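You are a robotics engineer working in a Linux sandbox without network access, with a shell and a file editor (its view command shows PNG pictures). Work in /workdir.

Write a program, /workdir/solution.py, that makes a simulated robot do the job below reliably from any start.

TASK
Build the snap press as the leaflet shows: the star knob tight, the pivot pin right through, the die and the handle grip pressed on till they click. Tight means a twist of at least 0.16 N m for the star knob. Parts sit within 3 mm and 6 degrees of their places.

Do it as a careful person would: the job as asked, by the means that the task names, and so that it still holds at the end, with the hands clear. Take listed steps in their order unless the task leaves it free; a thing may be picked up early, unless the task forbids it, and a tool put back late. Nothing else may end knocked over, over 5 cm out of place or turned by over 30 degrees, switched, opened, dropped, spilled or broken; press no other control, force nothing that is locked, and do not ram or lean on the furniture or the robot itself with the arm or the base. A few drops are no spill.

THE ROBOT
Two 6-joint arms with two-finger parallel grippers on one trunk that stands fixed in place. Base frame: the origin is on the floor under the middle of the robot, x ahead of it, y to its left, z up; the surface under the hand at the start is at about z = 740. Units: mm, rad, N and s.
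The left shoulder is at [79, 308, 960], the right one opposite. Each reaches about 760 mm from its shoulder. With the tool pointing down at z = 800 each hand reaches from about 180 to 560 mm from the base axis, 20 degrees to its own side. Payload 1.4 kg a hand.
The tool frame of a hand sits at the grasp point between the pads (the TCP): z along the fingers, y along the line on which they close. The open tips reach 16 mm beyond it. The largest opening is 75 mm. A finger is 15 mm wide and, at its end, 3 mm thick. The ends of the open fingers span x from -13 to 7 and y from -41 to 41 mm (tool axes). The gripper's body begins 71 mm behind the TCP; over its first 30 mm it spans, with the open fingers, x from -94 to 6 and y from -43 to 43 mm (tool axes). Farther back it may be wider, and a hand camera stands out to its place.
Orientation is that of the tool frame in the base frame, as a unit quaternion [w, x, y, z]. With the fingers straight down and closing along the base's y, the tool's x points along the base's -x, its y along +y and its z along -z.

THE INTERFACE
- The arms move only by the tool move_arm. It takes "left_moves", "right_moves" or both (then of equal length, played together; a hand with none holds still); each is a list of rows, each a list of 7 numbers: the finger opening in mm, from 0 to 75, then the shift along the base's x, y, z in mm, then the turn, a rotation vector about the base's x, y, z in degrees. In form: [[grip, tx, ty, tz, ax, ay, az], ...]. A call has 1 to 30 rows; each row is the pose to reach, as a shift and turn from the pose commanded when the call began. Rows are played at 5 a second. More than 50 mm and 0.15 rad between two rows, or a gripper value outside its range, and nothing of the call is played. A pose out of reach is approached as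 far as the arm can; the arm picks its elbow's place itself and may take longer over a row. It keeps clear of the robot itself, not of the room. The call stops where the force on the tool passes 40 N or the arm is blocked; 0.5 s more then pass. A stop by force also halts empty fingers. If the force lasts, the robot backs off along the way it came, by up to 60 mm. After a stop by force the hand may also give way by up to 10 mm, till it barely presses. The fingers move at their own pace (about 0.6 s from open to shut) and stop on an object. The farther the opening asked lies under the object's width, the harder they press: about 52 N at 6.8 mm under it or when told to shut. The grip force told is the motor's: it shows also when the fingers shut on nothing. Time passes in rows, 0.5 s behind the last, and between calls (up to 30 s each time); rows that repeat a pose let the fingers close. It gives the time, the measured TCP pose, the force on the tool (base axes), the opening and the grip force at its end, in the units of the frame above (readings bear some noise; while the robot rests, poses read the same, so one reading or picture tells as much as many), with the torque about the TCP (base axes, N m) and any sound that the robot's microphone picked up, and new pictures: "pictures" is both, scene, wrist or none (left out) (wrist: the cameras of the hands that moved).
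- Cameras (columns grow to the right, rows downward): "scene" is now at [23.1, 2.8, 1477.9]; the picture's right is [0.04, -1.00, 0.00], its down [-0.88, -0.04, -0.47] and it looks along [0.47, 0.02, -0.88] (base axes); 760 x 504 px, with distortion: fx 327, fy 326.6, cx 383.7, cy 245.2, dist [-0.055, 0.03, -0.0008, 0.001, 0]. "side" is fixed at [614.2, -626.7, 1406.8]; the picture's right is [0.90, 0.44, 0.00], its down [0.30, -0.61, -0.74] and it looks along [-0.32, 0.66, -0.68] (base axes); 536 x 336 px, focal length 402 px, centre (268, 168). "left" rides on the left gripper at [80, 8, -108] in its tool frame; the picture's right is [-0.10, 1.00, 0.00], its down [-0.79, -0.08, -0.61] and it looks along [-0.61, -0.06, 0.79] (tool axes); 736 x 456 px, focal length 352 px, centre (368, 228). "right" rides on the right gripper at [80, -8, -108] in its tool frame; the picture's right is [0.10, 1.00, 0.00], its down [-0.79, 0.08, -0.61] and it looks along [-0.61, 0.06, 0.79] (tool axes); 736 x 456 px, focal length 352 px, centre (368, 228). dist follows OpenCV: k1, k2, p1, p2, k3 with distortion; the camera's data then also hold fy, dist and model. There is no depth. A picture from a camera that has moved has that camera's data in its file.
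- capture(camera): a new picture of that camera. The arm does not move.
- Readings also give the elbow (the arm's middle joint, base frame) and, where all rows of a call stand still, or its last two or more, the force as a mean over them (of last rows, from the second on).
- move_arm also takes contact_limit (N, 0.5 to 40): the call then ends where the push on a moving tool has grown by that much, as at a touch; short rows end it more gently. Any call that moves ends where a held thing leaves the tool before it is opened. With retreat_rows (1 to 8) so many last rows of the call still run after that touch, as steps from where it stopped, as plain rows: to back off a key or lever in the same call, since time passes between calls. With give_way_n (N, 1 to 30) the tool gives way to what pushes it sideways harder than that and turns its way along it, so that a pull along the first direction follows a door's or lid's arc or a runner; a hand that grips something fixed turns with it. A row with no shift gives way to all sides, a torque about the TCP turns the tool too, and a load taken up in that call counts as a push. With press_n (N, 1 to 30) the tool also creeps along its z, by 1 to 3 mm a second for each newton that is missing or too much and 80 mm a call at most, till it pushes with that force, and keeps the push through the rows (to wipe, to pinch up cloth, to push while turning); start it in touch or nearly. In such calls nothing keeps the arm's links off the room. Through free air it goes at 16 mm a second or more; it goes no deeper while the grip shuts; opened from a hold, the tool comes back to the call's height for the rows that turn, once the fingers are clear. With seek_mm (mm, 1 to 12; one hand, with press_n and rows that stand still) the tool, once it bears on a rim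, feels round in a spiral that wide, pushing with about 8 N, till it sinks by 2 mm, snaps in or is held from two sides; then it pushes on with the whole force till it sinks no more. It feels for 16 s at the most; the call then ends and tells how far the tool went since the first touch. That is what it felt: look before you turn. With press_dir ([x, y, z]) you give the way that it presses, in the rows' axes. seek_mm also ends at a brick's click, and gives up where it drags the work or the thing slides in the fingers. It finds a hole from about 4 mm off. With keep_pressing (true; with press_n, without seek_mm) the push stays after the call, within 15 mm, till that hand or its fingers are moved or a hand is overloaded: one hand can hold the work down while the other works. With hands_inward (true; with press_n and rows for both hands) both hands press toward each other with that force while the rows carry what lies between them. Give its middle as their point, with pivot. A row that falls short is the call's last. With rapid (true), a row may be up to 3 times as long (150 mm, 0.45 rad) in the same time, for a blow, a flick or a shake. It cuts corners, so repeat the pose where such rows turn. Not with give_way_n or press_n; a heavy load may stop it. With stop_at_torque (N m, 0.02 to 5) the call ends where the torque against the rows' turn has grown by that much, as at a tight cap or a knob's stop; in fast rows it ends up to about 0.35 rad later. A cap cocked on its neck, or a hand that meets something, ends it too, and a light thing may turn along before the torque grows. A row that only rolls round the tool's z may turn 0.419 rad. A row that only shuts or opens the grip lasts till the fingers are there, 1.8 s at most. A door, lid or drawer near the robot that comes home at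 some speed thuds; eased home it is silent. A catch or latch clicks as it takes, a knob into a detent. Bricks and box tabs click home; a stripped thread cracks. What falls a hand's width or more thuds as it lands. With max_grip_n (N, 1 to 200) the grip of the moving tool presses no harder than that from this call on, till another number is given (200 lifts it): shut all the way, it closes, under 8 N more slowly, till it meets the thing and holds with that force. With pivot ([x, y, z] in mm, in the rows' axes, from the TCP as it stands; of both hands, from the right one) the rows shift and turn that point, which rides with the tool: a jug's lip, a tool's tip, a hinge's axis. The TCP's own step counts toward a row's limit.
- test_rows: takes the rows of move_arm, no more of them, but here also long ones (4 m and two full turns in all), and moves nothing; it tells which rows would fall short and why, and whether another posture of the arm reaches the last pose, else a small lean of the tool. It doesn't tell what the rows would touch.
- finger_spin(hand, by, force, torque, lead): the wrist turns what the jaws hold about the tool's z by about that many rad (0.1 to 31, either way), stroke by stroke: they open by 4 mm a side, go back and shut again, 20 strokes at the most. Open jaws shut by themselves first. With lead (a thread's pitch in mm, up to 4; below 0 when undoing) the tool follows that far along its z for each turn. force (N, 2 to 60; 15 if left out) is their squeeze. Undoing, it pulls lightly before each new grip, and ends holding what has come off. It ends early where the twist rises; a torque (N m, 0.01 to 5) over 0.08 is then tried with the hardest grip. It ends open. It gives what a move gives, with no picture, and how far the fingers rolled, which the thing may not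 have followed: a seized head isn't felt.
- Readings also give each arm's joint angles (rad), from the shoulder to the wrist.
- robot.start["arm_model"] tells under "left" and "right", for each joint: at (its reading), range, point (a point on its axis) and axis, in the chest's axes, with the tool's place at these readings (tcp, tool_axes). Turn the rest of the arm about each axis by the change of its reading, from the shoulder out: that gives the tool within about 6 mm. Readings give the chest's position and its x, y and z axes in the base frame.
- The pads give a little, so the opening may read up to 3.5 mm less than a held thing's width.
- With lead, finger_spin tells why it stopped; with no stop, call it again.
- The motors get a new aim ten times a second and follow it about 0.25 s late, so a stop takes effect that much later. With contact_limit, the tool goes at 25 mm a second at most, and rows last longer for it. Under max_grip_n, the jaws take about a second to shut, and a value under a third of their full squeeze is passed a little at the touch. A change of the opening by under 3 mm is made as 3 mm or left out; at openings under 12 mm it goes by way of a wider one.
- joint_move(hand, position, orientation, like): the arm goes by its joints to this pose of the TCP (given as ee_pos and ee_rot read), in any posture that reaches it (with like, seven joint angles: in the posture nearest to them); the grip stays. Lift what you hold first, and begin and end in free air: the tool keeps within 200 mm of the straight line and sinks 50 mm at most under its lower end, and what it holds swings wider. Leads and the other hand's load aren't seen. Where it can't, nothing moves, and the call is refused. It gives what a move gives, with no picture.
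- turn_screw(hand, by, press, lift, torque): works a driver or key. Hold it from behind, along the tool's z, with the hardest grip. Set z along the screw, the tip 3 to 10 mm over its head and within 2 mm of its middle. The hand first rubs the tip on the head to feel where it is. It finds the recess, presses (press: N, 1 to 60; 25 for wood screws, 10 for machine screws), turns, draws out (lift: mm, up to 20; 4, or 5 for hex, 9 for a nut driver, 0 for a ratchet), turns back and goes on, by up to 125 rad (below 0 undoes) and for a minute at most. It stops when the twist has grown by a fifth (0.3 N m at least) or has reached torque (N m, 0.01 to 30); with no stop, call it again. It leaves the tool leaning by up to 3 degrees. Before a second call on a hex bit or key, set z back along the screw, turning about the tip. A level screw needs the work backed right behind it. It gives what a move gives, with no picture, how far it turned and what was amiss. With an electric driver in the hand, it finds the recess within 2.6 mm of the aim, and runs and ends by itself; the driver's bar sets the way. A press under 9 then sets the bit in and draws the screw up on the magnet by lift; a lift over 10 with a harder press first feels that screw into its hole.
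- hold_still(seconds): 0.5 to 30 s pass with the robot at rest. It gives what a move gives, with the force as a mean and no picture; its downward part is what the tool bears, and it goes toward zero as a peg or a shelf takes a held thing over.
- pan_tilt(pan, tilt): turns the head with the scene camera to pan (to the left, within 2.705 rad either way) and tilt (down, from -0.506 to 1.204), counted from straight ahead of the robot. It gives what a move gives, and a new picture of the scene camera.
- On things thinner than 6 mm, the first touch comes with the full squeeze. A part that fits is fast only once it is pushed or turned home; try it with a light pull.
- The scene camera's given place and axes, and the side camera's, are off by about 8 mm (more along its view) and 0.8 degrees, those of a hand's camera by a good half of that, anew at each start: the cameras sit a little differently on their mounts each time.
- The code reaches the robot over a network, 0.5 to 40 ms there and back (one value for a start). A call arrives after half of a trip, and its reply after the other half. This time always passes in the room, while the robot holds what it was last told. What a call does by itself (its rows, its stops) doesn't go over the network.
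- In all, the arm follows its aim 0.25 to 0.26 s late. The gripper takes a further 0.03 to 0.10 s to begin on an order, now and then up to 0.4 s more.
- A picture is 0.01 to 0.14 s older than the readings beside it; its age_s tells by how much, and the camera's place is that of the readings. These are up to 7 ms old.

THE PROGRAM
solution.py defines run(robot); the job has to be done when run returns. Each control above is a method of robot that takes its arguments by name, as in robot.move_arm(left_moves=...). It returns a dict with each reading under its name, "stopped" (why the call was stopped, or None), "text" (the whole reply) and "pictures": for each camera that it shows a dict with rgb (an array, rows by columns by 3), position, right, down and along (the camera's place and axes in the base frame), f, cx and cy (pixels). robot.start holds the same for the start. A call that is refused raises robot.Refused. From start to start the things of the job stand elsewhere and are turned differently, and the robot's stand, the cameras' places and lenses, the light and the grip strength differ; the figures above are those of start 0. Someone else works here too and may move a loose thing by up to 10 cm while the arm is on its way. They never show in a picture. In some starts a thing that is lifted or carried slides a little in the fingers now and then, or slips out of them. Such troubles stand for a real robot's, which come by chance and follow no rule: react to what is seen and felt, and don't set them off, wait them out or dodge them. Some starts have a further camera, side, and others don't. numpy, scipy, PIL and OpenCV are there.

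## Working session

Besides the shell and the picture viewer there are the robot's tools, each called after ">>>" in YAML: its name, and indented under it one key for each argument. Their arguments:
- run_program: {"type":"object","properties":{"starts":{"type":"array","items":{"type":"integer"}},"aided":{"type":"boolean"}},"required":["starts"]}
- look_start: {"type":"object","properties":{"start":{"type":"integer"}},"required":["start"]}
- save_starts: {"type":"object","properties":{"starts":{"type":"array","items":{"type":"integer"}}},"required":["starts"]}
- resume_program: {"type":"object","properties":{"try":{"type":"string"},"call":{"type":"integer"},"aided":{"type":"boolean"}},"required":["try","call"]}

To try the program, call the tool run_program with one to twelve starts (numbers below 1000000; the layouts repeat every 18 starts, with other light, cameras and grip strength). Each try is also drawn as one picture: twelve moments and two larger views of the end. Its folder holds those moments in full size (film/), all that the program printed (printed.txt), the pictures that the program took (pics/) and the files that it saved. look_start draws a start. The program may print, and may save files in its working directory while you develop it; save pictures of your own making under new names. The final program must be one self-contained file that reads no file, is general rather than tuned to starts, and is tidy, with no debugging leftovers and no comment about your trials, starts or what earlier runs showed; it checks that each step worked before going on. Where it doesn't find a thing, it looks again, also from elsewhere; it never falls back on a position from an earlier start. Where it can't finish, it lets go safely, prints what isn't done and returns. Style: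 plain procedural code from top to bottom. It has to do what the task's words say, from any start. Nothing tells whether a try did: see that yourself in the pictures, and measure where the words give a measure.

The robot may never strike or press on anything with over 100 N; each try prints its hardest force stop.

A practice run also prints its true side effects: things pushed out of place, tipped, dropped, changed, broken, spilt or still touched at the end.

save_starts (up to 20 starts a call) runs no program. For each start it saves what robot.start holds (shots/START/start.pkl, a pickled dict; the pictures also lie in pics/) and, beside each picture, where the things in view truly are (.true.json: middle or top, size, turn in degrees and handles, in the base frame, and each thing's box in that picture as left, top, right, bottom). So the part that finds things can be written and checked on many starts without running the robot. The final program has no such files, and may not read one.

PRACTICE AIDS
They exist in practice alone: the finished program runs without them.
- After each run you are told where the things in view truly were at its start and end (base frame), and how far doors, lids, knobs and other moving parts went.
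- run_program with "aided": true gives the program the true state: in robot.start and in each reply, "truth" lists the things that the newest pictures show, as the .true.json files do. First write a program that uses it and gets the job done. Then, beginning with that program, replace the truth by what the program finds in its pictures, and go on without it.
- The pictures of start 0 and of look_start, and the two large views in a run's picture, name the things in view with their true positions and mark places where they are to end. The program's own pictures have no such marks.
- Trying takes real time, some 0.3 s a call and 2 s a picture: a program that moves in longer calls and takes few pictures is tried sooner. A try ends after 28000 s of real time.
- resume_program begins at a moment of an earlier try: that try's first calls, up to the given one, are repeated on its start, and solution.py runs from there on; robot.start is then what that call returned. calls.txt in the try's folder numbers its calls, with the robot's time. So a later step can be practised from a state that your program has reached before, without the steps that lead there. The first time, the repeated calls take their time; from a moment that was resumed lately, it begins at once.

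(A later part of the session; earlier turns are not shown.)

```bash
cd /workdir; cat src/k_hold.py src/l_insert.py
```

```text
# ------------------------------------------------------------------ picking up and putting down

SQUEEZE = {'spring': 15}


def hold_doubt(held, mm=1.5, degrees=2.5):
    """A covariance for a held part's pose: it can slide and turn between the pads, but hardly across them."""
    carry = adjoint(inv(held['grasp']))
    return carry @ spread((mm, .3, mm), (.7, degrees / (3 if held['name'] == 'spring' else 1), .7)) @ carry.T


def find_slid(held, tool, pictures):
    """Fits a held part wherever it may have slid or turned between the pads."""
    model, offsets, guesses = MODELS[held['name']], square(5, 1)[:, [0, 2, 1]] @ tool[:3, :3].T, []
    for x, z, a in zip(*grid([-10, 0, 10], [-10, 0, 10, 20], np.arange(-30, 31, 6))):
        T = tool @ shift(x, 0, z) @ ry(a) @ held['grasp']
        score = match(model, T, pictures, offsets)
        guesses.append((score.max() * (1 - abs(a) / 200), pose(None, offsets[score.argmax()]) @ T))
    guesses.sort(key=lambda guess: -guess[0])
    doubt = hold_doubt(held, 10, 10) + spread(.5, .3)
    return max([fit(model, T, doubt, pictures, prior=tool @ held['grasp']) for _, T in guesses[:12]], key=merit)


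def check_hold(arm):
    """Looks at the held part and notes if it has slid in the fingers. Gives the view."""
    held, view = arm['held'], take_view(arm)
    name, expected = held['name'], arm['T'] @ held['grasp']
    pictures = [world_shot(view, name, slack=RIGID)]
    found = max([fit(MODELS[name], T, hold_doubt(held), pictures, prior=expected) for T in (expected, state['things'][name])], key=merit)
    if found['score'] < (.8 if found['count'] > 60 else .5) * held['score']:
        slid = find_slid(held, arm['T'], pictures)
        note('slid?', found['score'], slid['score'], six(gap(arm['T'], slid['T'] @ inv(held['grasp']))))  #DBG
        if merit(slid) > merit(found) and slid['score'] > found['score'] + .15 + apart(name, slid['T'], expected) / 150:
            found = slid
            held['T'] = held['grasp'] = held['seen'] = inv(arm['T']) @ slid['T']
    before, held['seen'] = held['seen'], inv(arm['T']) @ found['T']
    moved = gap(inv(before), inv(held['seen']))
    if norm(moved[:3]) > 3.5 and found['score'] > .4:
        held['T'] = held['grasp'] = held['seen']
    held['score'] = max(found['score'], .45)
    place_arm(arm)
    note('hold', name, keep('hold', [view]), 'w', arm['width'], 'score', found['score'], found['count'], six(gap(arm['T'], found['T'] @ inv(held['grasp']))), 'F', arm['force'])  #DBG
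    return view


def pick(arm, name, G, width, T):
    """Takes a part with the tool at pose T, after a last look at it, and lifts it."""
    park(partner_of(arm))
    ready_fingers(arm, width + WIDER, max_grip_n=SQUEEZE.get(name, 200))
    if not attempt(move_to, arm, joints_for(arm, T @ shift(0, 0, -45))[0]):
        distrust(name, G)
        raise Setback('the %s has to be taken in another way' % name)
    view, P = learn_from(take_view(arm)), state['things'][name]
    mm = .7 if name == 'spring' else 2
    found = fit(MODELS[name], P, upright_doubt(name, P, (mm, mm, .5), (1, 1, 3)), [world_shot(view, name)])
    note('last look', name, keep('look', [view]), found['score'], found['count'], middle_of(name, found['T']) - middle_of(name, P))  #DBG
    try:
        if found['score'] < .19:
            raise Setback('the %s is not where it was' % name)
        state['things'][name], T = found['T'], found['T'] @ inv(P) @ T
        for back, within in ((22, 2), (5, 2), (0, 1)):
            approach(arm, T @ shift(0, 0, -back), within)
        set_opening(arm, 0)
        note('at grasp', six(gap(T, arm['T'])), arm['force'], arm['width'])  #DBG
        if not width - 5 < arm['width'] < width + 5:
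            raise Setback('the fingers missed the ' + name)
    except Setback:
        if found['score'] > .3 or found['count'] < 15:
            distrust(name, G)
        set_opening(arm, width + WIDER)
        glide(arm, T @ shift(0, 0, -55))
        lose(name)
        raise
    grasp = inv(G @ step(gap(T, arm['T']) * [1, 0, 1, 0, 1, 0]))
    arm.update(held=dict(name=name, T=grasp, grasp=grasp, seen=grasp, width=width, score=.55),
               load=np.r_[apply(grasp, LOADS[name][:3]), LOADS[name][3]])
    place_arm(arm)
    glide(arm, way_out(name)[1] @ inv(grasp))
    check_hold(arm)


def let_go(arm):
    """Opens the fingers and draws them back."""
    arm['load'] = NO_LOAD
    glide(arm, arm['T'])
    width, arm['held'] = arm['held']['width'], None
    set_opening(arm, width + WIDER)
    glide(arm, arm['T'] @ shift(0, 0, -45))


def best_turn(arm, way):
    """The pose at the start of a way, turned so that the arm reaches it best with the part as it is held."""
    held = arm['held']
    score, tools = ease(arm, held['name'], way, inv(held['T'])[None], np.array([held['width']]))
    return tools[0] @ held['T'], score[0]


def put_down(arm, place):
    """Sets the held part down: at a place if that can be done, else where the fingers least stand in the way."""
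    name, lift = arm['held']['name'], 0
    place, score = (None, 0) if place is None else best_turn(arm, way_up(place))
    for lift in () if score else (0, 5, 12, 25):
        options = [best_turn(arm, way_up(shift(0, 0, lift) @ T)) for T in spare_places(name, 150)]
        place, score = max(options, key=lambda option: option[1])
        if score:
            break
    if not score:
        raise Setback('there is no place to put the %s down' % name)
    note('put down', name, place[:3, 3], score, lift)  #DBG
    park(partner_of(arm))
    move_to(arm, joints_for(arm, way_up(place)[1] @ inv(arm['held']['T']))[0])
    learn_from(check_hold(arm))
    T, ground = place @ inv(arm['held']['seen']), pose(None, place[:3, 3])
    for height in (60, 46):
        approach(arm, shift(0, 0, height) @ T, 1.5)
    if feed(arm, ground, inv(ground) @ T, 33, 7, -12 - lift, 1.5) > 10:
        glide(arm, shift(0, 0, 60) @ T)
        raise Setback('something is in the way of the ' + name)
    note('down', six(gap(place, state['things'][name])), arm['force'])  #DBG
    place = shift(0, 0, -lift) @ place
    let_go(arm)
    state['things'][name] = place
    found = fit_resting(name, place, [world_shot(take_view(arm), name)])
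    note('lies', found['worth'], six(gap(place, found['T'])))  #DBG
    state['things'][name] = found['T']
    if found['worth'] < .3:
        lose(name)


# ------------------------------------------------------------------ putting parts into their seats

LATERAL = [0, 1, 3, 4, 5]
CLICKING = ('die', 'grip')
GUIDED = ('ram', 'pin')      # parts that their bore keeps in line
SPRINGINESS = .4      # the push in N for each mm that the tool is ordered beyond what it touches
SPIRAL = np.array([[r * math.cos(a), r * math.sin(a)] for r, a in zip(np.sqrt(np.arange(20)), np.sqrt(np.arange(20)) * 4)])
PLAY = {'head': (.5, .5, 1.5), 'lever': (2, 1, 2.5)}      # degrees by which these can turn in their seats
FINGERTIPS = np.array(grid([-5.5, 5], [-2.3, 2.3], [14.5])).T


def viewpoints(arm, point, near, far, n=5000):
    """Joint angles and camera poses, at random, from which a hand's camera shows a point."""
    turned = facing(bearing(arm, point) + rng.uniform(-90, 90, n), rng.uniform(-10, 90, n), rng.uniform(-40, 40, n))
    T = viewing_poses(arm, point, turned @ rz(rng.uniform(-90, 90, n)), rng.uniform(near, far, n), rng.uniform(-.7, .7, n))
    q, room = joints_for(arm, T)
    q, T = q[room > .12], T[room > .12]
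    free = clearance(arm, q, surroundings(), 12) > 16
    return q[free], T[free] @ arm['mount']


def watch(arm, name, T, eye=None, others=(), landmark=None):
    """Brings a hand's camera to where it shows a part at pose T and what takes it (or a landmark), from another side than an eye.

    It keeps out of the way of the other arm at the joint angles listed in others.
    """
    other, point, landmark = partner_of(arm), T[:3, 3] if others else middle_of(name, T), landmark or SEATS[name]['on']
    q, cameras = viewpoints(arm, point, 140, 340)
    for beside in others:
        free = clearance(arm, q, [], 12, beside=beside) > 12
        q, cameras = q[free], cameras[free]

    def across(eyes):
        sight = apply(inv(T), eyes) - apply(inv(T), point)
        both, sideways = [np.einsum('...i,...j', v, v) for v in (unit(sight), unit(np.cross(sight, UP)))]
        return (.7 * sideways * PARTS[name]['round'] + .3 * (np.eye(3) - both)) / norm(sight)[..., None, None] ** 2
    blur = np.linalg.inv(across(cameras[:, :3, 3]) + (5e-6 * np.eye(3) if eye is None else across(eye)) + 1e-8 * np.eye(3))
    sharp = 1 / (blur[:, 0, 0] + blur[:, 1, 1] + .2 * blur[:, 2, 2])
    world, view = [(MODELS[thing], P) for thing, P in state['things'].items() if thing != name], take_view(arm)
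    world.append((fingers(round(other['width'])), T @ inv(other['held']['T']) if other['held'] else other['T']))

    def shown(k, thing, P):
        own = fingers(12), cameras[k] @ inv(arm['mount'])
        picture = shot(view, cameras[k], RIGID, [item for item in world if item[1] is not P] + [own])
        return len(outline(view, MODELS[thing], picture['look'] @ P, picture['others'])['X'])

    def worth(k):
        anchor = shown(k, landmark, state['things'][landmark])
        return shown(k, name, T) * norm(cameras[k, :3, 3] - point) * sharp[k] ** .5 * ramp(anchor, -20, 120)
    ready_fingers(arm, 12)
    for k in sorted(np.argsort(-sharp)[:60], key=worth)[:-7:-1]:
        try:
            move_to(arm, q[k])
            note('watch', cameras[k, :3, 3] - point, 'own', eye is not None and eye - point, len(q))  #DBG
            return
        except Setback:
            continue
    raise Setback('the %s camera finds no place to watch from' % arm['hand'])


def anchored(picture, model, T):
    """A picture whose camera's pose has been corrected on a thing that stands at pose T, and how well that thing shows in it."""
    carry = adjoint(inv(picture['look'] @ T))
    doubt, fixed = carry @ picture['slack'] @ carry.T + spread(1, .3), [dict(picture, slack=RIGID)]
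    found = fit(model, T, doubt, fixed, WIDE[1:])
    if found['score'] < .55 and found['count'] > 80:
        starts = [(T, WIDE)] + [(pose(None, 4 * side * axis) @ T, WIDE[1:]) for axis in picture['look'][:3, :3] for side in (-1, 1)]
        other = max([fit(model, start, doubt, fixed, rounds, T) for start, rounds in starts], key=merit)
        found = other if other['score'] > max(.48, 1.15 * found['score']) and other['count'] > 80 else found
    note('   anchor', picture['view'].get('hand'), found['score'], found['count'], six(gap(T, found['T'])))  #DBG
    picture = dict(picture, support=found['each'][0]['support'])
    if found['score'] < .3 or found['count'] < 40:
        return picture
    look = picture['look'] @ found['T'] @ inv(T)
    carry = adjoint(look @ T)
    return dict(picture, look=look, slack=carry @ (found['doubt'] * 2 + spread(.15, .05)) @ carry.T)


def weakest(found):
    """The least share of a fit's outline that any one picture bears out."""
    return min([each['support'].mean() for each in found['each'] if len(each['support']) > 14], default=0)


def follow_slide(arm, found, tool, pictures):
    """Notes if a fit shows that the held part has slid in the fingers; in place of a poor fit, it looks for a better one."""
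    held, better = arm['held'], False
    if weakest(found) < max(.33, .6 * held['score']):
        slid = find_slid(held, tool, pictures)
        note('slid2?', found['score'], weakest(found), slid['score'], weakest(slid), six(gap(tool, slid['T'] @ inv(held['grasp']))))  #DBG
        better = merit(slid) > 1.2 * merit(found)
        found = slid if better else found
    grasp = arm['mount'] @ found['each'][0]['T']
    if better or weakest(found) > .33 and apart(held['name'], grasp, held['grasp']) > 3.5:
        note('new grasp', six(gap(inv(held['grasp']), inv(grasp))))  #DBG
        held['grasp'] = held['seen'] = grasp
    return found


def measure(name, views, arm=None):
    """Fits a part near its seat in pictures that are first tied to the base, and then to what takes the part.

    If an arm holds the part, the first view is that arm's.
    """
    things = state['things']
    pictures = [world_shot(view, 'base', slack=camera_doubt(view) * 2 + spread(1, .2)) for view in views]
    pictures = [anchored(picture, MODELS['base'], things['base']) for picture in pictures]
    support = np.concatenate([picture['support'] for picture in pictures])
    if len(support) > 90 and support.mean() < .12:
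        raise Setback('the press is not where it was')

    def showing(thing):
        return [dict(world_shot(p['view'], thing, camera=inv(p['look'])), slack=p['slack']) for p in pictures]
    for thing in ['head'] * (name not in ('die', 'head')) + ['lever'] * (name == 'grip' and not state['clicked']):
        seat, shown, degrees = seat_of(thing), showing(thing), PLAY[thing]
        starts = [(things[thing], NEAR[1:]), (seat, WIDE[1:])] + [(seat @ rz(yaw * degrees[2]), NEAR[1:]) for yaw in (-1, 0, 1)]
        found = max([fit(MODELS[thing], start, spread(.5, degrees), shown, rounds, seat) for start, rounds in starts], key=merit)
        note('   receiver', thing, found['score'], found['count'], six(gap(seat_of(thing), found['T'])))  #DBG
        if found['score'] > .35 and found['count'] > 50:
            things[thing] = found['T']
            pictures = [anchored(picture, MODELS[thing], things[thing]) for picture in showing(thing)]
    T, tool = things[name], arm and inv(arm['mount'] @ pictures[0]['look'])
    if arm:
        prior, carry = tool @ arm['held']['grasp'], adjoint(inv(pictures[0]['look'] @ T))
        doubt, starts = hold_doubt(arm['held']) + carry @ pictures[0]['slack'] @ carry.T, [(T, NEAR), (prior, NEAR)]
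    elif name in GUIDED and is_in(name, 1):
        prior, doubt = seat_for(name, T) @ shift(0, 0, miss_of(name)[2]), spread((.5, .5, 3), .8)
        starts = [(prior, NEAR), (prior, WIDE[1:]), (seat_for(name, T), NEAR)]
    else:
        prior, doubt = T, upright_doubt(name, T, *((1, 1) if name == 'spring' else (2.5, 2.5)))
        starts = [(T, NEAR), (T, WIDE[1:]), (seat_for(name, T), NEAR)]
    found = max([fit(MODELS[name], start, doubt, showing(name), rounds, prior) for start, rounds in starts], key=merit)
    if arm:
        found = follow_slide(arm, found, tool, showing(name))
    note('measure', name, keep('measure', views, T, found['T']), found['score'], [len(e['support']) for e in found['each']], np.array([e['support'].mean() for e in found['each'] if len(e['support'])]), 'by', six(gap(T, found['T'])), 'seat', six(gap(seat_of(name), found['T'] @ inv(seat_for(name, found['T'])) @ seat_of(name))), 'sd', np.sqrt(np.diag(found['doubt'])[:3]))  #DBG
    return found


def eye_of(arm):
    return apply(arm['T'], arm['mount'][:3, 3])


def locate_held(arm, way=None):
    """Finds with both cameras where the held part is, and tells whether they show it.

    Given the arm's joint angles along its way, the other hand looks from two sides and keeps off that way.
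    """
    name, other = arm['held']['name'], partner_of(arm)
    views = [take_view(arm), take_view(other)]
    if way:
        watch(other, name, state['things'][name], eye_of(other), way)
        views.append(take_view(other))
    found = measure(name, views, arm)
    if found['score'] < .25 or weakest(found) < .14:
        return False
    arm['held']['T'] = inv(arm['T']) @ found['T']
    place_arm(arm)
    return True


def line_up(arm, name, height):
    """Holds a part in line with its seat, at some height over it."""
    for _ in range(4):
        approach(arm, seat_for(name, state['things'][name]) @ shift(0, 0, height) @ inv(arm['held']['T']), 1.2)
        before = state['things'][name]
        if not locate_held(arm):
            raise Setback('the cameras do not show the %s in the hand' % name)
        change = gap(before, state['things'][name])
        if norm(change[:3]) < 1.5 and norm(change[3:]) < 2 * DEG:
            return


def feed(arm, seat, grasp, touch, inside, goal, most, steer=(), counter=lambda force: None):
    """Feeds a part down its seat's axis, with the tool at pose grasp in the part's frame.

    Above the height touch it learns how far the tool trails its order; any more lag than that is a push.
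    Above the height inside the part is kept in line, and felt round in a spiral (over a slot, to and fro) if it stalls;
    below, only the axes to steer are. The feed ends at the height goal, at a click or at the most force. Gives the height then.
    """
    def miss():
        return gap(seat, arm['T'] @ inv(grasp))
    order, clicked = gap(seat, commanded(arm) @ inv(grasp)), state['clicked']
    spiral = list(np.diff(SPIRAL, axis=0) * ((1.5, 0) if 1 in steer and 0 not in steer else 1))
    start = miss()[2]
    trails = start - order[2] + 4
    for _ in range(90):
        height = miss()[2]
        if touch < height < start - 2.5:
            trails = min(height - order[2], (trails + height - order[2]) / 2 + 1)
        push = (height - order[2] - trails - 2) * SPRINGINESS
        note('   feed', six(miss()), 'trails', trails, 'f', push, 'F', arm['force'] @ seat[:3, :3], 'w', arm['width'], len(spiral))  #DBG
        if state['clicked'] > clicked or height < goal or (push > most if height < inside else not spiral):
            break
        if height > inside and push > min(most, 2):
            order[:2] += spiral.pop(0)
        else:
            axes = list(steer if height < inside else LATERAL) if push < 0 else []
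            order[axes] -= .6 * miss()[axes]
            order[2] -= 2.5 if height > inside or most < 3 and height < 6 else 5
        aim = order.copy()
        aim[2] = max(order[2], height - trails - 4)
        force = (aim[2] - order[2]) * SPRINGINESS
        if bear(arm, [seat @ step(aim) @ grasp], -force * seat[:3, 2], apply(seat, UP * height), other_aim=counter(force))['stopped']:
            break
    for _ in range(2):
        order[2] = max(order[2], miss()[2] - trails + 1.5)
        bear(arm, [seat @ step(order) @ grasp], np.zeros(3), seat[:3, 3], other_aim=counter(0))
    note('   eased', six(miss()), arm['force'] @ seat[:3, :3])  #DBG
    return miss()[2]


def hook_over(arm, seat, grasp):
    """Sets the spring down askew, draws its low side against the boss and rights it, so that it slips over."""
    def askew(side, share=1.):
        return rz(side) @ shift(2.2 * share, 0, 0) @ ry(11 * share) @ rz(-side) @ grasp
    sides = np.arange(0, 360, 30)
    q, room = joints_for(arm, seat @ shift(0, 0, 2) @ askew(sides))
    side = sides[np.minimum(clearance(arm, q, surroundings('spring'), arm['width']), 50 * room).argmax()]
    approach(arm, seat @ shift(0, 0, 18) @ askew(side), 1.2)
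    feed(arm, seat, askew(side), 8, 8, -4, 1.2, LATERAL)
    inward = -(seat @ rz(side))[:3, 0]
    for shares, force in (([1, 1], -2 * UP), ([1, 1, 1, .8, .6, .4, .2, 0, 0], 2.5 * (inward - UP)), ([0, 0], -2.5 * UP)):
        bear(arm, [seat @ askew(side, share) for share in shares], force, seat[:3, 3])
        note('   hook', side, six(gap(seat, arm['T'] @ inv(grasp))), arm['force'])  #DBG
    glide(arm, arm['T'])


def is_in(name, slack=0.):
    """Whether a part sits as deep and as straight as it has to when the fingers let go of it."""
    miss = miss_of(name)
    aside = norm(miss[:2]) < SEATS[name]['aside'] + slack and (name != 'lever' or abs(miss[1]) < 1.3 + slack * .4)
    return aside and miss[2] < SEATS[name]['within'] + slack and norm(miss[3:]) < (6 + 3 * slack) * DEG


def insert(arm):
    """Carries the held part to its seat and feeds it in; draws it out again if it does not get there."""
    name, held = arm['held']['name'], arm['held']
    entry, short, push = (SEATS[name][key] for key in ('entry', 'short', 'push'))
    inside, goal = entry - 4.5, short if name in ('ram', 'lever', 'pin') else -5
    seat = best_turn(arm, way_in(name))[0] @ shift(0, 0, -short)
    tools = [seat @ shift(0, 0, height) @ inv(held['T']) for height in (short, entry + 5, entry + 30)]
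    move_to(arm, joints_for(arm, tools[2])[0])
    way = list(joints_for(arm, np.array([T @ shift(0, 0, -back) for T in tools for back in (0, 45)]))[0])
    watch(partner_of(arm), name, tools[1] @ held['T'], apply(tools[1], arm['mount'][:3, 3]), way)
    try:
        locate_held(arm)
        line_up(arm, name, entry + 22)
        for _ in range(4):
            height = entry + 10 if miss_of(name)[2] > inside - 12 else miss_of(name)[2] + 14
            line_up(arm, name, height)
            locate_held(arm, way)
            seat, touch = seat_for(name, state['things'][name]), entry + 1 if height > entry else height - 9
            if name == 'spring':
                hook_over(arm, seat, inv(held['T']))
            else:
                feed(arm, seat, inv(held['T']), touch, inside, goal, push, (1, 3) * (name == 'lever'))
            locate_held(arm)
            if is_in(name):
                for _ in range(2):
                    if name == 'grip' and not state['clicked']:
                        press_grip(arm)
                return
        raise Setback('the %s does not go in' % name)
    except Setback:
        if arm['held'] and state['clicked'] and name in CLICKING:
            return
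        if arm['held']:
            glide(arm, tools[2])
        raise


def fingertip_grasp(face, *without, arms=None):
    """An arm, and its tool's pose in the frame of a face, for pushing along the face's -z with closed fingertips."""
    n, options = 3000, []
    tips = rz(rng.uniform(0, 360, n)) @ ry(rng.uniform(0, 50, n)) @ rz(rng.uniform(0, 360, n)) @ DOWN @ shift(0, 0, -14)
    corners = placed(tips, FINGERTIPS)
    tips[:, :3, 3] -= corners[np.arange(n), corners[..., 2].argmin(1)] * [.7, .7, 1]
    for arm in arms or state['arms'].values():
        q, room = joints_for(arm, np.array([face @ shift(0, 0, z) @ tips for z in (0, 35)]))
        k = np.nonzero(room.min(0) > .1)[0][:600]
        if len(k):
            gaps = clearance(arm, q[:, k].reshape(-1, 6), surroundings(*without), 0, alone=not arms).reshape(2, -1).min(0)
            score = (gaps > 3) * ramp(gaps, -5, 10) * ramp(room.min(0)[k], -.1, .4) * tips[k, 2, 2] ** 2
            options.append((score.max(), arm, tips[k[score.argmax()]]))
    score, arm, tip = max(options, key=lambda option: option[0], default=(0, None, None))
    if not score:
        raise Setback('no hand reaches there to push')
    note('fingertip', arm['hand'], score, angle_between(-UP, tip[:3, 2]))  #DBG
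    return arm, tip


def bring_fingertips(arm, face, tip, gap_):
    """Takes the closed fingertips to just before a face."""
    ready_fingers(arm, 0, max_grip_n=200)
    move_to(arm, joints_for(arm, face @ shift(0, 0, 25) @ tip)[0])
    learn_from(take_view(arm))
    approach(arm, face @ shift(0, 0, gap_) @ tip, 1.2)


def push_home(name, most):
    """Pushes a part along its axis with closed fingertips on its end, with up to a force."""
    face, out = seat_of(name) @ shift(0, 0, MODELS[name]['V'][:, 2].max()), max(miss_of(name)[2], 0)
    arm, tip = fingertip_grasp(face, name)
    park(partner_of(arm))
    bring_fingertips(arm, face @ shift(0, 0, out), tip, 9)
    height = feed(arm, face, tip, out + 2, out + 2, -25 if most > 5 else -2.5, most)
    state['things'][name] = seat_for(name, state['things'][name]) @ shift(0, 0, np.clip(height, 0, out))
    glide(arm, face @ shift(0, 0, out + 25) @ tip)


def press_grip(arm):
    """Pushes the held grip on till it clicks, while the other hand holds the press against it."""
    back = state['things']['head'] @ shift(0, 48, 73) @ rx(90)
    other, tip = fingertip_grasp(back, 'head', 'lever', arms=[partner_of(arm)])
    bring_fingertips(other, back, tip, 3)
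    resting, grasp, height = commanded(other), inv(arm['held']['T']), miss_of('grip')[2]

    def counter(force):
        return pushing(other, back @ shift(0, 0, -3 * (force > 0)) @ inv(back) @ resting, -force * back[:3, 2], back[:3, 3])
    seat = state['things']['grip'] @ shift(0, 0, -height)
    approach(arm, seat @ shift(0, 0, height + 15) @ grasp, 2)
    feed(arm, seat, grasp, height + 4, 50, -30, 29, counter=counter)
    glide(other, back @ shift(0, 0, 25) @ tip)
    state['things']['lever'] = seat_of('lever')


def centre_grip(arm):
    """Swings the held grip till it stands over the middle of the base.

    Head and lever both have some play: if the head stands askew, a swing beyond the middle first draws it straight.
    """
    things, pivot = state['things'], seat_of('lever')[:3, 3]
    watch(partner_of(arm), 'grip', things['grip'], eye_of(arm), [arm['q']], 'base')
    for turn in range(4):
        if not locate_held(arm):
            return
        askew = miss_of('head')[5]
        beyond = 5 * np.sign(askew) * (turn == 0 and abs(askew) > .6 * DEG)
        aside = apply(inv(things['base']), middle_of('grip', things['grip']))[0] - beyond
        note('centre', aside + beyond, askew / DEG)  #DBG
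        if abs(aside) < 1 and not beyond:
            return
        settle(arm, about(pivot, spin(2, aside / norm(middle_of('grip', things['grip']) - pivot))) @ arm['T'], .7)
```

```bash
cd /workdir; cat src/m_knob.py src/x_job.py src/z_run.py src/y_debug.py; cat build.sh
```

```text
# ------------------------------------------------------------------ screwing the knob down

PITCH, THREAD = 1.25, 7.5
TWIST = .5


def plan_strokes():
    """The arm, the grasp and the azimuths with which the knob on its stud is turned best."""
    seat, world, options = seat_of('knob'), surroundings('knob'), []
    for arm in state['arms'].values():
        azimuths = bearing(arm, seat[:3, 3]) + np.arange(150, -151, -5)
        for lean in range(10, 56, 5):
            G = shift(0, 0, 16) @ facing(0, lean) @ shift(3, 0, -3)
            tools = seat @ rz(azimuths) @ G
            q, room = joints_for(arm, np.array([tools, shift(0, 0, THREAD) @ tools, tools @ shift(0, 0, -30)]))
            room = np.minimum(room.min(0), clearance(arm, q[0], world, 48, alone=True) / 15)
            for count in range(9, 26, 2):
                least = np.lib.stride_tricks.sliding_window_view(room, count).min(1)
                score = min(least.max(), .2) * count ** .5 * (1 - lean / 150)
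                options.append((score, arm, G, azimuths[least.argmax():][:count]))
    return max(options, key=lambda option: option[0])[1:]


def tighten():
    """Runs the knob down with a light grip, which slips at the stop, and then tightens it with a firm one."""
    seat, (arm, G, azimuths) = seat_of('knob'), plan_strokes()
    note('strokes', arm['hand'], azimuths[[0, -1]], angle_between(-UP, G[:3, 2]))  #DBG
    height, free, firm, twist = min(miss_of('knob')[2], THREAD), [], False, 0

    def at(azimuth):
        return seat @ shift(0, 0, max(height, 0)) @ rz(azimuth) @ G
    park(partner_of(arm))
    ready_fingers(arm, 46)
    move_to(arm, joints_for(arm, at(azimuths[0]) @ shift(0, 0, -35))[0])
    learn_from(take_view(arm))
    glide(arm, at(azimuths[0]))
    while twist < TWIST and height > -THREAD:
        set_opening(arm, 0, max_grip_n=200 if firm else 10)
        if arm['width'] < 25:
            break
        azimuth = azimuths[0] if firm else azimuths[-1]
        if not firm:
            bear(arm, [at(a) for a in azimuths], -2 * UP * (len(free) < 4), seat[:3, 3])
        while azimuth > azimuths[-1] and twist < TWIST:
            azimuth -= 1 if twist > .1 else 2.5
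            follow(arm, [at(azimuth)] * 2)
            twist = arm['moment'][2] - np.median(free or .08)
            note('  firm', azimuth, twist, six(gap(at(azimuth) @ inv(G), arm['T'] @ inv(G))))  #DBG
        note('  stroke', height, arm['moment'][2], arm['width'], six(gap(at(azimuth) @ inv(G), arm['T'] @ inv(G))))  #DBG
        if len(free) < 8 and height > 3:
            free.append(arm['moment'][2])
        height -= PITCH * (azimuths[0] - azimuth) / 360
        dragged = norm((arm['T'] - at(azimuth))[:2, 3]) > 8
        firm = arm['moment'][2] > np.median(free or .08) + .1 or dragged or height < -1.5
        glide(arm, arm['T'])
        set_opening(arm, 46)
        if twist < TWIST:
            follow(arm, [at(a) for a in azimuths[::-1]])
    set_opening(arm, 46, max_grip_n=200)
    glide(arm, arm['T'] @ shift(0, 0, -30))
    state['things']['knob'] = seat @ shift(0, 0, max(height, 0))
    if twist < TWIST:
        raise Setback('the knob does not get tight')


# ------------------------------------------------------------------ the job

def take_stock():
    """Finds the press, calibrates the arms on it, and finds the parts."""
    things, fixtures = state['things'], state['fixtures']
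    fixtures['unseen'] = block(200, 2000, -2000, 2000, 0, 140), np.eye(4)
    park_both()
    scene = find_press()
    fixtures['unseen'] = block(-300, 2000, -2000, 2000, 0, 125), np.eye(4)
    for side, (beyond, height) in zip((1, 1, -1, -1), [(520, 30), (700, 320)] * 2):
        fixtures[side * beyond] = block(-300, 2000, *sorted((side * beyond, side * 2000)), 0, height), np.eye(4)
    leaflet = find_leaflet([scene])
    if leaflet is None:
        fixtures['leaflet'] = block(190, 2000, -2000, 2000, 0, 280), np.eye(4)
    else:
        things['leaflet'] = leaflet
    views = [scene] + survey()
    del fixtures['unseen']
    found = {}
    for name in PARTS:
        found[name] = search(name, views)
        note('found', name, found[name]['worth'], middle_of(name, found[name]['T']))  #DBG
        if found[name]['worth'] > .45:
            things[name] = found[name]['T']
    note(keep('survey', views))  #DBG
    for name in sorted(set(PARTS) - set(things), key=lambda name: -found[name]['worth']):
        if found[name]['worth'] > .25:
            state['last_seen'][name] = found[name]['T']
        attempt(find_again, name)


def follow_press():
    """Looks with the scene camera whether the press has been shifted on its board; if so, it is followed with its parts."""
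    things, (pan, tilt, camera) = state['things'], state['gaze']
    on_it = ['base'] + [name for name in SEATS if {name, SEATS[name]['on']} <= set(things) and is_in(name, 4)]
    view = dict(scene_view(pan, tilt), camera=camera)
    picture = anchored(world_shot(view, 'board', *on_it), MODELS['board'], things['board'])
    model, old, offsets = MODELS['base'], things['base'], square(110, 2.5)
    turned = old @ rz(np.arange(-30, 31, 3))
    scores = np.array([match(model, T, [picture], offsets) for T in turned])
    k, j = np.unravel_index(scores.argmax(), scores.shape)
    there, here = [fit(model, T, upright_doubt('base', T, (3, 3, .3), (.1, .1, 3)), [picture])
                   for T in (pose(None, offsets[j]) @ turned[k], old)]
    found = there if there['score'] > 1.2 * here['score'] else here
    moved = norm(apply(found['T'], model['V']) - apply(old, model['V'])).max()
    note('base', keep('base', [view]), moved, there['score'], here['score'], six(gap(old, found['T'])))  #DBG
    if moved > 4 and found['score'] > .3:
        new = pose(None, found['T'][:3, 3] * [1, 1, 0]) @ spin(2, math.atan2(found['T'][1, 0], found['T'][0, 0]))
        things.update({name: new @ inv(old) @ things[name] for name in on_it})
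        MODELS['press'] = build(*base_items(new), *board_items())


def holder():
    return next((arm for arm in state['arms'].values() if arm['held']), None)


def fetch(name):
    """Gets a part into a hand in such a way that it can go into its seat; it may be put down on the way."""
    may_clear = True
    for turn in range(9):
        arm, place = holder(), None
        if not arm:
            if name not in state['things']:
                find_again(name)
            if may_clear and within_reach(name, way_out(name)) < .05:
                may_clear = attempt(make_room, name) and turn < 3
                continue
            arm, G, width, T, place = plan_carry(name)
            pick(arm, name, G, width, T)
        if place is None and arm['held']['name'] == name and best_turn(arm, way_in(name))[1]:
            return arm
        put_down(arm, place)
    raise Setback('the %s could not be taken the right way round' % name)


def inspect(name, afresh=True):
    """Measures a part in its seat with both cameras; unless afresh, first from where they are."""
    left, right = state['arms'].values()
    for move in (afresh, True, True):
        if move:
            watch(left, name, state['things'][name], eye_of(left))
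            watch(right, name, state['things'][name], eye_of(left))
        found = measure(name, [take_view(left), take_view(right)])
        if found['score'] > .25 and found['count'] > 25:
            state['things'][name] = found['T']
            return
    lose(name)
    raise Setback('the %s is not in its seat' % name)


def finish(name):
    """Presses or screws home a part that has been put into its seat, and checks it."""
    if name == 'knob':
        tighten()
        inspect(name)
    if name == 'pin' and miss_of(name)[2] > 1.5 or name == 'die' and not state['clicked']:
        push_home(name, 29 if name == 'die' else 2.9)
        inspect(name)
    if miss_of(name)[2] > 2.8 and not (name in CLICKING and state['clicked']):
        raise Setback('the %s is not home' % name)


def seems_in(name):
    return not holder() and name in state['things'] and is_in(name, 3 if name in CLICKING and state['clicked'] else 1)


def fit_part(name):
    """Puts a part into its place, from wherever it is."""
    if name not in state['things'] and not holder():
        find_again(name)
    if seems_in(name):
        inspect(name)
    if not seems_in(name):
        arm = fetch(name)
        state['clicked'] = False
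        insert(arm)
        if name == 'grip':
            attempt(centre_grip, arm)
        let_go(arm)
        inspect(name, afresh=False)
        if not seems_in(name):
            inspect(name)
        if not seems_in(name):
            raise Setback('the %s has not stayed in its seat' % name)
    finish(name)
    note('DONE', name, keep('done'), six(miss_of(name)), state['clicked'])  #DBG


def check_pin():
    """Makes sure that the pin has not crept out."""
    park_both()
    state['things']['pin'] = seat_of('pin')
    inspect('pin')
    finish('pin')


def empty_hands():
    for _ in range(4):
        if holder():
            attempt(put_down, holder(), None)


def build_press(to_do):
    """Fits the parts in their order, and strikes each off the list when it is in.

    After every second setback the part is laid down, and the part that may be barring its way is checked again.
    """
    barred_by = {'ram': 'spring', 'pin': 'lever'}
    setbacks = dict.fromkeys(to_do, 0)
    while to_do and max(setbacks.values()) < 9:
        name = to_do[0]
        if attempt(fit_part, name):
            to_do.pop(0)
            continue
        setbacks[name] += 1
        if attempt(park_both):
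            follow_press()
        if setbacks[name] % 2 == 0:
            if seems_in(name) and name != 'knob':
                attempt(fetch, name)
            empty_hands()
            if name in barred_by and not seems_in(name):
                to_do.insert(0, barred_by[name])


def run(robot):
    robot = Counting(robot)  #DBG
    set_up(robot)
    to_do = list(SEATS)
    if attempt(take_stock):
        build_press(to_do)
    if not to_do and not any(attempt(check_pin) for _ in range(3)):
        to_do.append('pin')
    empty_hands()
    attempt(park_both)
    print('Not done: ' + ', '.join(dict.fromkeys(to_do)) if to_do else 'The press is built.')


import pickle, time, os  #DBG
np.set_printoptions(precision=2, suppress=True, linewidth=200)  #DBG
_log = []  #DBG
def note(*a):  #DBG
    a = [round(float(x), 2) if isinstance(x, (float, np.floating)) else x for x in a]  #DBG
    _log.append(' '.join(map(str, ['[%d %.0f]' % (state.get('calls', 0), time.process_time())] + a)))  #DBG
    with open('notes.txt', 'a') as f: f.write(_log[-1] + '\n')  #DBG
def trace(arm, rows, reply):  #DBG
    state['calls'] = state.get('calls', 0) + 1  #DBG
    h = arm['hand']  #DBG
    with open('trace.pkl', 'ab') as f: pickle.dump((state['calls'], h, arm['aim'], arm['read'], reply[h + '_contact_force'], reply[h + '_moment'], arm['width'], reply[h + '_grasp_force'], reply['t']), f)  #DBG
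    known = ('t:', 'chest', 'head pan', 'stops so far') + tuple(a + b for a in SIDE for b in ('_ee_', '_contact', '_mean', '_moment', '_grip', '_grasp', '_joint', '_elbow', ' joints allow'))  #DBG
    more = [l for l in reply['text'].split('\n') if l and not l.startswith(known)]  #DBG
    if more: note('TEXT', more, {k: v for k, v in reply.items() if 'sound' in k})  #DBG
    if reply['stopped'] or 'out of reach' in reply['text']:  #DBG
        note('STOP', arm['hand'], reply['stopped'], [l for l in reply['text'].split('\n') if 'reach' in l], arm['force'], arm['read'])  #DBG
def slim(view):  #DBG
    v = {k: x for k, x in view.items() if isinstance(k, str) and k not in PAINTS + ['edges', 'image', 'rgb', 'contrast']}  #DBG
    v['png'] = cv2.imencode('.png', view['rgb'])[1]  #DBG
    return v  #DBG
def plain_state():  #DBG
    s = {k: x for k, x in state.items() if k not in ('robot', 'views')}  #DBG
    s['arms'] = {h: {**a, 'sightings': [{k: v[k] for k in ('hand', 'read', 'way', 'load', 'sighting')} for v in a['sightings']]} for h, a in s['arms'].items()}  #DBG
    return s  #DBG
_count = [0]  #DBG
def keep(tag, *things):  #DBG
    _count[0] += 1  #DBG
    things = [[slim(v) for v in t] if isinstance(t, list) and t and isinstance(t[0], dict) and 'rgb' in t[0] else t for t in things]  #DBG
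    pickle.dump((plain_state(), *things), open('k%03d_%s.pkl' % (_count[0], tag), 'wb'))  #DBG
    return 'k%03d@%d' % (_count[0], state.get('all', 0))  #DBG
def six(d): return np.r_[d[:3], np.degrees(d[3:])].round(1)  #DBG
class Counting:  #DBG
    def __init__(self, robot): self.robot, self.start = robot, robot.start  #DBG
    def __getattr__(self, name):  #DBG
        if name == 'Refused': return self.robot.Refused  #DBG
        state['all'] = state.get('all', 0) + 1  #DBG
        return getattr(self.robot, name)  #DBG
def restore(robot, run, k):  #DBG
    import glob  #DBG
    state.update(pickle.load(open(glob.glob('/workdir/runs/%s*/k%03d_*.pkl' % (run, k))[0], 'rb'))[0]); state.setdefault('clicked', False); state['robot'] = Counting(robot); _count[0] = k  #DBG
    fix_state()  #DBG
    note('restored', state['all'], [a['read'] - read_joints(robot.start, h) for h, a in state['arms'].items() if h + '_ee_pos' in robot.start])  #DBG
def fix_state():  #DBG
    for a in state['arms'].values():  #DBG
        if a['held']: a['held'].setdefault('seen', a['held']['grasp'])  #DBG
    state['last_seen'] = {n: T if np.ndim(T) == 2 else pose(None, T - MODELS[n]['middle'] - 300 * UP) for n, T in state.get('last_seen', {}).items() if n not in state['things']}  #DBG
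    if 'press' in state['things']: del state['things']['press']; state['things'].update(base=np.eye(4), board=np.eye(4))  #DBG
    state['fixtures'].pop('unseen', 0); state['fixtures']['board'] = block(*BOARD, TABLE_Z, 0), np.eye(4)  #DBG
    for a in state['arms'].values():  #DBG
        for v in [a] + a['sightings']:  #DBG
            if np.ndim(v.get('load', 0)) == 0: v['load'] = np.array([0, 0, 0, v.get('load', 0)])  #DBG
def old_gaze(run):  #DBG
    import glob  #DBG
    state['gaze'] = .05, 1.02, pickle.load(open(glob.glob('/workdir/runs/%s*/k*_survey.pkl' % run)[0], 'rb'))[1][0]['camera']  #DBG
#!/bin/bash
cat src/[a-y]_*.py ${1:-src/z_run.py} > solution.py
```

```bash
cd /workdir; cat src/a_poses.py src/b_shapes.py
```

```text
"""Builds the snap press with two arms and their hand cameras.

Order of work: find the press, calibrate each arm against it, survey the table,
then fit die, head, knob, spring, ram, lever, pin and grip, checking each one.
Poses are 4 x 4 matrices in mm. The work frame belongs to the press: its origin
lies on the board under the base, z points up and y from the column to the anvil.
"""
import functools
import math

import cv2
import numpy as np
from scipy.sparse.csgraph import dijkstra
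from scipy.spatial import ConvexHull
from scipy.spatial.transform import Rotation

DEG = math.pi / 180
UP = np.array([0., 0., 1.])
rng = np.random.default_rng(0)
state = {}


# ------------------------------------------------------------------ poses

def pose(R=None, p=(0, 0, 0)):
    T = np.eye(4)
    if R is not None:
        T[:3, :3] = R
    T[:3, 3] = p
    return T


def shift(x, y, z):
    return pose(None, (x, y, z))


def spin(axis, angle):
    """Turns about x, y or z (axis 0, 1 or 2), one for each angle given."""
    angle = np.asarray(angle, float)
    T = np.tile(np.eye(4), angle.shape + (1, 1))
    i, j = (axis + 1) % 3, (axis + 2) % 3
    T[..., i, i] = T[..., j, j] = np.cos(angle)
    T[..., j, i] = np.sin(angle)
    T[..., i, j] = -np.sin(angle)
    return T


def rx(degrees):
    return spin(0, np.radians(degrees))


def ry(degrees):
    return spin(1, np.radians(degrees))


def rz(degrees):
    return spin(2, np.radians(degrees))


def rotation(vector):
    return cv2.Rodrigues(np.asarray(vector, float).reshape(3))[0]


def rotvec(R):
    return Rotation.from_matrix(R).as_rotvec()


def inv(T):
    out = np.zeros_like(T)
    out[..., :3, :3] = np.swapaxes(T[..., :3, :3], -1, -2)
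    out[..., :3, 3] = -(out[..., :3, :3] @ T[..., :3, 3:])[..., 0]
    out[..., 3, 3] = 1
    return out


def apply(T, X):
    return np.asarray(X, float) @ T[:3, :3].T + T[:3, 3]


def placed(poses, points):
    """Points carried by each of several poses."""
    return points @ np.swapaxes(poses[..., :3, :3], -1, -2) + poses[..., None, :3, 3]


def step(d):
    """The pose of a six-vector: a shift and a rotation vector."""
    return pose(rotation(d[3:]), d[:3])


def gap(A, B):
    """The six-vector that leads from pose A to pose B, in A's axes."""
    D = inv(A) @ B
    return np.r_[D[:3, 3], rotvec(D[:3, :3])]


def adjoint(T):
    """Carries a small step made in frame T over to the frame in which T is given."""
    A = np.zeros((6, 6))
    A[:3, :3] = A[3:, 3:] = T[:3, :3]
    A[:3, 3:] = np.cross(T[:3, 3], T[:3, :3].T).T
    return A


def spread(mm, degrees):
    """A pose covariance from standard deviations, one or three of each kind."""
    return np.diag(np.r_[np.broadcast_to(mm, 3), np.radians(np.broadcast_to(degrees, 3))] ** 2)


def norm(v):
    return np.linalg.norm(v, axis=-1)


def unit(v):
    v = np.asarray(v, float)
    return v / np.maximum(norm(v), 1e-9)[..., None]


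def angle_between(a, b):
    return np.degrees(np.arccos(np.clip(np.sum(unit(a) * unit(b), -1), -1, 1)))


def swing(a, b):
    """The shortest turn that takes direction a to direction b."""
    return pose(rotation(unit(np.cross(a, b)) * angle_between(a, b) * DEG))


def about(point, turn):
    """A turn made about a point."""
    return pose(None, point) @ turn @ pose(None, -np.asarray(point, float))


def ramp(x, low, high):
    return np.clip((x - low) / (high - low), 0, 1)


def grid(*axes):
    """Every combination of the given values, as one flat array for each axis."""
    return [a.ravel() for a in np.meshgrid(*axes, indexing='ij')]


# ------------------------------------------------------------------ shapes of the things

PAINTS = ['any', 'green', 'steel', 'brass', 'black', 'red', 'board', 'wood', 'hole', 'finger', 'paper', 'coil', 'none']
SMOOTH, CREASE, DRAWN = range(3)


def ring(r, z, x=0, y=0, n=24):
    a = np.arange(n) * 2 * np.pi / n
    r = r * (1 + (1 - math.cos(math.pi / n)) * 2 / 3)
    return np.c_[x + r * np.cos(a), y + r * np.sin(a), np.full(n, float(z))]


def lathe(profile, x=0, y=0):
    return np.vstack([ring(r, z, x, y) for r, z in profile])


def oblong(x0, x1, y0, y1, z, r=0):
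    corners = np.array([[x1 - r, y1 - r], [x0 + r, y1 - r], [x0 + r, y0 + r], [x1 - r, y0 + r]], float)
    a = np.radians(np.arange(4)[:, None] * 90 + ([0, 30, 60, 90] if r else [0]))
    xy = (corners[:, None] + r * np.stack([np.cos(a), np.sin(a)], -1)).reshape(-1, 2)
    return np.c_[xy, np.full(len(xy), float(z))]


def slab(x0, x1, y0, y1, z0, z1, r=0, top=0, foot=0):
    """A block with upright edges of radius r, and rounded at its top and foot."""
    def layer(inset, z):
        return oblong(x0 + inset, x1 - inset, y0 + inset, y1 - inset, z, max(r - inset, .2) if r else 0)
    low = [layer(foot, z0), layer(.3 * foot, z0 + .3 * foot), layer(0, z0 + foot)] if foot else [layer(0, z0)]
    high = [layer(0, z1 - top), layer(.3 * top, z1 - .3 * top), layer(top, z1)] if top else [layer(0, z1)]
    return np.vstack(low + high)


def solid(points, paint, creases=False):
    """A convex body; only its outline is looked for unless its creases show, too."""
    return dict(V=np.asarray(points, float), paint=paint, creases=creases)


def loop(points, normal, paint):
    """A closed line drawn on a face, with the given paint inside it."""
    return dict(V=np.asarray(points, float), paint=paint, normal=np.asarray(normal, float))


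def loop_edges(item):
    P, normal = item['V'], item['normal']
    ends = np.c_[np.arange(len(P)), np.roll(np.arange(len(P)), -1)]
    outward = unit(np.cross(P[ends[:, 1]] - P, normal))
    outward *= np.sign(np.sum(outward * (P - P.mean(0))))
    return ends, np.stack([np.tile(normal, (len(P), 1)), outward], 1), np.full(len(P), DRAWN)


def hull_edges(hull, creases):
    normals = hull.equations[:, :3]
    face, corner = np.nonzero(hull.neighbors > np.arange(len(normals))[:, None])
    pair = np.stack([normals[face], normals[hull.neighbors[face, corner]]], 1)
    cosine = np.sum(pair[:, 0] * pair[:, 1], 1)
    ends = np.c_[hull.simplices[face, (corner + 1) % 3], hull.simplices[face, (corner + 2) % 3]]
    real = cosine < .99995
    return ends[real], pair[real], np.where((cosine[real] < .8) & creases, CREASE, SMOOTH)


def body(hull, paint):
    """What is needed of a convex solid for hiding and for bumping: planes and a rounded box."""
    P = hull.points[hull.vertices]
    middle, half = (P.max(0) + P.min(0)) / 2, np.ptp(P, axis=0) / 2
    orders = np.array([[0, 1, 2], [1, 2, 0], [2, 0, 1]])
    corners = (half[orders[:, :2]].sum(1) - np.abs(P - middle)[:, orders[:, :2]].sum(2).max(0)) / (2 - math.sqrt(2))
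    order = orders[corners.argmax()]
    return dict(V=P, planes=np.unique(hull.equations.round(4), axis=0), paint=paint, middle=middle, order=order,
                radius=norm(P - middle).max(), half=half[order], corner=min(corners.max(), *half[order[:2]]))


def build(*items):
    """A model: the edges of solids and loops, the solids themselves, and points all over them."""
    edges, solids, skin, first = [], [], [], 0
    for item in items:
        paint = PAINTS.index(item['paint'])
        if 'normal' in item:
            (ends, normals, kind), owner = loop_edges(item), -1
        else:
            hull = ConvexHull(item['V'])
            (ends, normals, kind), owner = hull_edges(hull, item['creases']), len(solids)
            solids.append(body(hull, paint))
            skin += [item['V'][ends[:, 0]] * t + item['V'][ends[:, 1]] * (1 - t) for t in np.linspace(0, 1, 12)]
        edges.append((item['V'], ends + first, normals, kind, np.full(len(ends), owner), np.full(len(ends), paint)))
        first += len(item['V'])
    model = dict(zip(('V', 'ends', 'normals', 'kind', 'owner', 'paint'), map(np.concatenate, zip(*edges))))
    skin = np.vstack(skin)
    model['skin'] = skin[np.unique((skin / 11).round(), axis=0, return_index=True)[1]]
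    model['solids'] = solids
    model['middle'] = (model['V'].max(0) + model['V'].min(0)) / 2
    return model


ACROSS = ry(90) @ rz(90)      # takes x, y, z to y, z, x
LENGTHWISE = rx(-90)          # takes z to y
BOARD = (-190, 90, -330, 330)
PLATE = (-42, 42, -100, 105)
TABLE_Z, PLATE_Z = -9, 16.2


def base_items(T=np.eye(4)):
    """The base of the press, standing upright at pose T."""
    post = np.vstack([oblong(-w, w, -60 - w, w - 60, z) for w, z in ((11, 85), (11, 110), (9.15, 113.2))])
    items = [solid(slab(*PLATE, 0, PLATE_Z, 13.7, 3.8, 3.2), 'green'),
             solid(slab(-19, 19, -79, -41, 12, 85, 3.8, 3.6), 'green'),
             solid(post, 'steel', True),
             solid(lathe([(3.9, 113.2), (3.9, 128.5), (2.6, 130)], 0, -60), 'steel'),
             solid(lathe([(17, PLATE_Z), (17, 29.3)], 0, 40), 'steel', True),
             loop(ring(5.9, 29.3, 0, 40), UP, 'hole'),
             loop(apply(ACROSS, oblong(-75.2, -44.8, 45.3, 64, -19)), -T[:3, 0], 'any')]
    return [dict(item, V=apply(T, item['V'])) for item in items]


def board_items():
    """The board that the press stands on, with its holders and cradles."""
    rim = oblong(*BOARD, 0)
    rim = np.vstack([np.linspace(rim[k], rim[(k + 1) % 4], 12, endpoint=False) for k in range(4)])
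    blocks = [(13.4, 46.6, 183.4, 216.6, 0, 30), (-144.6, -115.4, 255.4, 284.6, 0, 16), (-65, -35, 185, 255, 0, 12),
              (-65.5, -44.5, -285, -245, 0, 14), (-61.5, -48.5, -295, -235, 0, 8),
              (-141.8, -118.2, -287.3, -272.7, 0, 16), (-158.5, -147.5, -284, -276, 0, 10.5)]
    return [loop(rim, UP, 'board'), *[solid(slab(*size), 'wood') for size in blocks],
            loop(oblong(21.2, 38.8, 191.2, 208.8, 30), UP, 'hole'),
            loop(oblong(-136.8, -123.2, 263.2, 276.8, 16), UP, 'hole')]


def head_model():
    items = [solid(slab(-19, 19, -22, 120, 0, 30, 6.4, 1.2), 'green'),
             solid(slab(-7.7, 7.7, 48, 76, 28, 61), 'green', True),
             solid(lathe([(10.4, 30), (10.4, 34)], 0, 100), 'steel'),
             loop(ring(8.4, 34, 0, 100), UP, 'hole'),
             loop(ring(8.4, 0, 0, 100), -UP, 'hole'),
             loop(oblong(-11.4, 11.4, -11.4, 11.4, 30), UP, 'hole'),
             loop(oblong(-11.4, 11.4, -11.4, 11.4, 0), -UP, 'hole')]
    for s in (-1, 1):
        items += [solid(slab(*sorted((6.75 * s, 15 * s)), 48, 76, 28, 87, 1.5, 1.2), 'green'),
                  loop(apply(ACROSS, ring(4.1, 15 * s, 62, 73)), (s, 0, 0), 'hole'),
                  loop(apply(ACROSS, ring(4.1, 6.75 * s, 62, 73)), (-s, 0, 0), 'hole')]
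    return build(*items)


def knob_model():
    a = np.radians((np.arange(6)[:, None] * 60 + [-7, 7]).ravel())
    lobes = [np.c_[r * np.cos(a), r * np.sin(a), np.full(12, z)] for r, z in ((16, 6), (17, 8), (17, 20), (15.6, 23))]
    return build(solid(np.vstack(lobes), 'black'), solid(lathe([(13.2, 0), (13.2, 6)]), 'steel'),
                 loop(ring(7, 23), UP, 'any'), loop(ring(4, 23), UP, 'hole'), loop(ring(4, 0), -UP, 'hole'))


def lever_model():
    return build(
        solid(apply(ACROSS, slab(-13.6, 58.5, -12, 12, -5.7, 5.7, 4)), 'black'),
        solid(apply(LENGTHWISE, lathe([(5.4, 58.5), (5.4, 70.6)])), 'steel'),
        solid(apply(LENGTHWISE, lathe([(9, 70.6), (9, 75.6)])), 'steel'),
        solid(apply(LENGTHWISE, lathe([(5.45, 75.6), (5.45, 116.4), (3.7, 120.4)])), 'steel'),
        *[loop(apply(ACROSS, ring(4.15, 5.7 * s)), (s, 0, 0), 'any') for s in (-1, 1)])


def turned_model(paint, *profiles, loops=()):
    return build(*[solid(lathe(profile), paint) for profile in profiles], *loops)


# A finger in sections: z, front and back x, and outer and inner y beyond the pad's face.
FINGER = np.array([[13.8, 5, -5.5, 2.3, 0], [5, 4.4, -14, 4.8, 0], [-6, 4, -24, 6.6, 0], [-20, 5, -36, 10.5, 1],
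                   [-38, 5, -55, 18.2, 2.7], [-52, 4, -90, 25, 3]])


@functools.lru_cache(None)
def fingers(opening):
    items = [solid(slab(-94, 4, -70, 70, -110, -62), 'none')]
    for s in (-1, 1):
        cuts = [[[front, inner, z], [front, outer, z], [back, inner + min(3, .8 * outer), z], [back, inner, z]]
                for z, front, back, outer, inner in FINGER]
        cuts = (np.array(cuts) + [0, opening / 2, 0]) * [1, s, 1]
        items += [solid(np.vstack(cuts[k:k + 2]), 'finger') for k in range(len(cuts) - 1)]
    return build(*items)


# Each part goes on along its own -z.
MODELS = {
    'base': build(*base_items()),
    'board': build(*board_items()),
    'press': build(*base_items(), *board_items()),
    'leaflet': build(solid(slab(1, 170, -210, 210, 0, 304), 'none'),
                     loop(apply(ACROSS, oblong(-210, 210, 0, 304, 0)), (-1, 0, 0), 'paper')),
    'die': turned_model('brass', [(2.8, 0), (5.6, 4.4), (5.6, 11)], [(11, 11), (11, 23), (10, 24)]),
    'head': head_model(),
    'knob': knob_model(),
    'spring': turned_model('coil', [(13, 0), (14, 1.2), (14, 18.8), (13, 20)]),
    'ram': turned_model('steel', [(5.8, 0), (8.1, 4.5), (8.1, 80)], [(14.5, 80), (14.5, 89), (13.5, 90)]),
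    'lever': lever_model(),
    'pin': turned_model('brass', [(1.8, 0), (3.7, 3.5), (3.7, 36.5)], [(7.5, 36.5), (7.5, 49.2), (6.7, 50)]),
    'grip': turned_model('red', [(11.2, 0), (12.1, 1), (12.1, 5), (11.5, 11)],
                         [(11.5, 11), (12.1, 50), (12.1, 65), (11.7, 86), (10.9, 93.5), (7.6, 99.6)],
                         loops=[loop(ring(6.8, 0), -UP, 'hole')]),
}
# Where the weight of each part acts, and its mass in kg.
LOADS = {'die': (0, 0, 15, .04), 'head': (0, 53, 24, .42), 'knob': (0, 0, 12, .03), 'spring': (0, 0, 10, .02),
         'ram': (0, 0, 52, .15), 'lever': (0, 40, 0, .17), 'pin': (0, 0, 33, .03), 'grip': (0, 0, 52, .03)}
NO_LOAD = np.zeros(4)

# A part's main paint, whether it is round about its z, how it can rest, and where its cradle holds it.
PARTS = {
    'head': dict(paint='green', round=False, rests=[ry(0), ry(90), ry(-90)]),
    'grip': dict(paint='red', round=True, rests=[ry(90), ry(0)], cradle=shift(-50, 170, 17) @ LENGTHWISE),
    'lever': dict(paint='black', round=False, rests=[rx(2.5) @ ry(90), rx(2.5) @ ry(-90), ry(0)], cradle=shift(-55, -290.5, 20)),
    'pin': dict(paint='brass', round=True, rests=[ry(83.5), ry(180)], cradle=shift(-110, -280, 17.5) @ ry(-90)),
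    'die': dict(paint='brass', round=True, rests=[ry(0), ry(56), ry(90), ry(180)], cradle=shift(-130, 270, 5)),
    'ram': dict(paint='steel', round=True, rests=[ry(0), ry(85.2), ry(180)], cradle=shift(30, 200, 0)),
    'spring': dict(paint='coil', round=True, rests=[ry(0), ry(90)]),
    'knob': dict(paint='black', round=True, rests=[ry(0), rz(30), ry(90), ry(90) @ rz(30), ry(180)]),
}
SQUAT = ('die', 'knob', 'spring')      # parts whose outline changes little when they tip over
POINTED = ('die', 'ram', 'pin')        # parts that are not to be stood on their lower end
```

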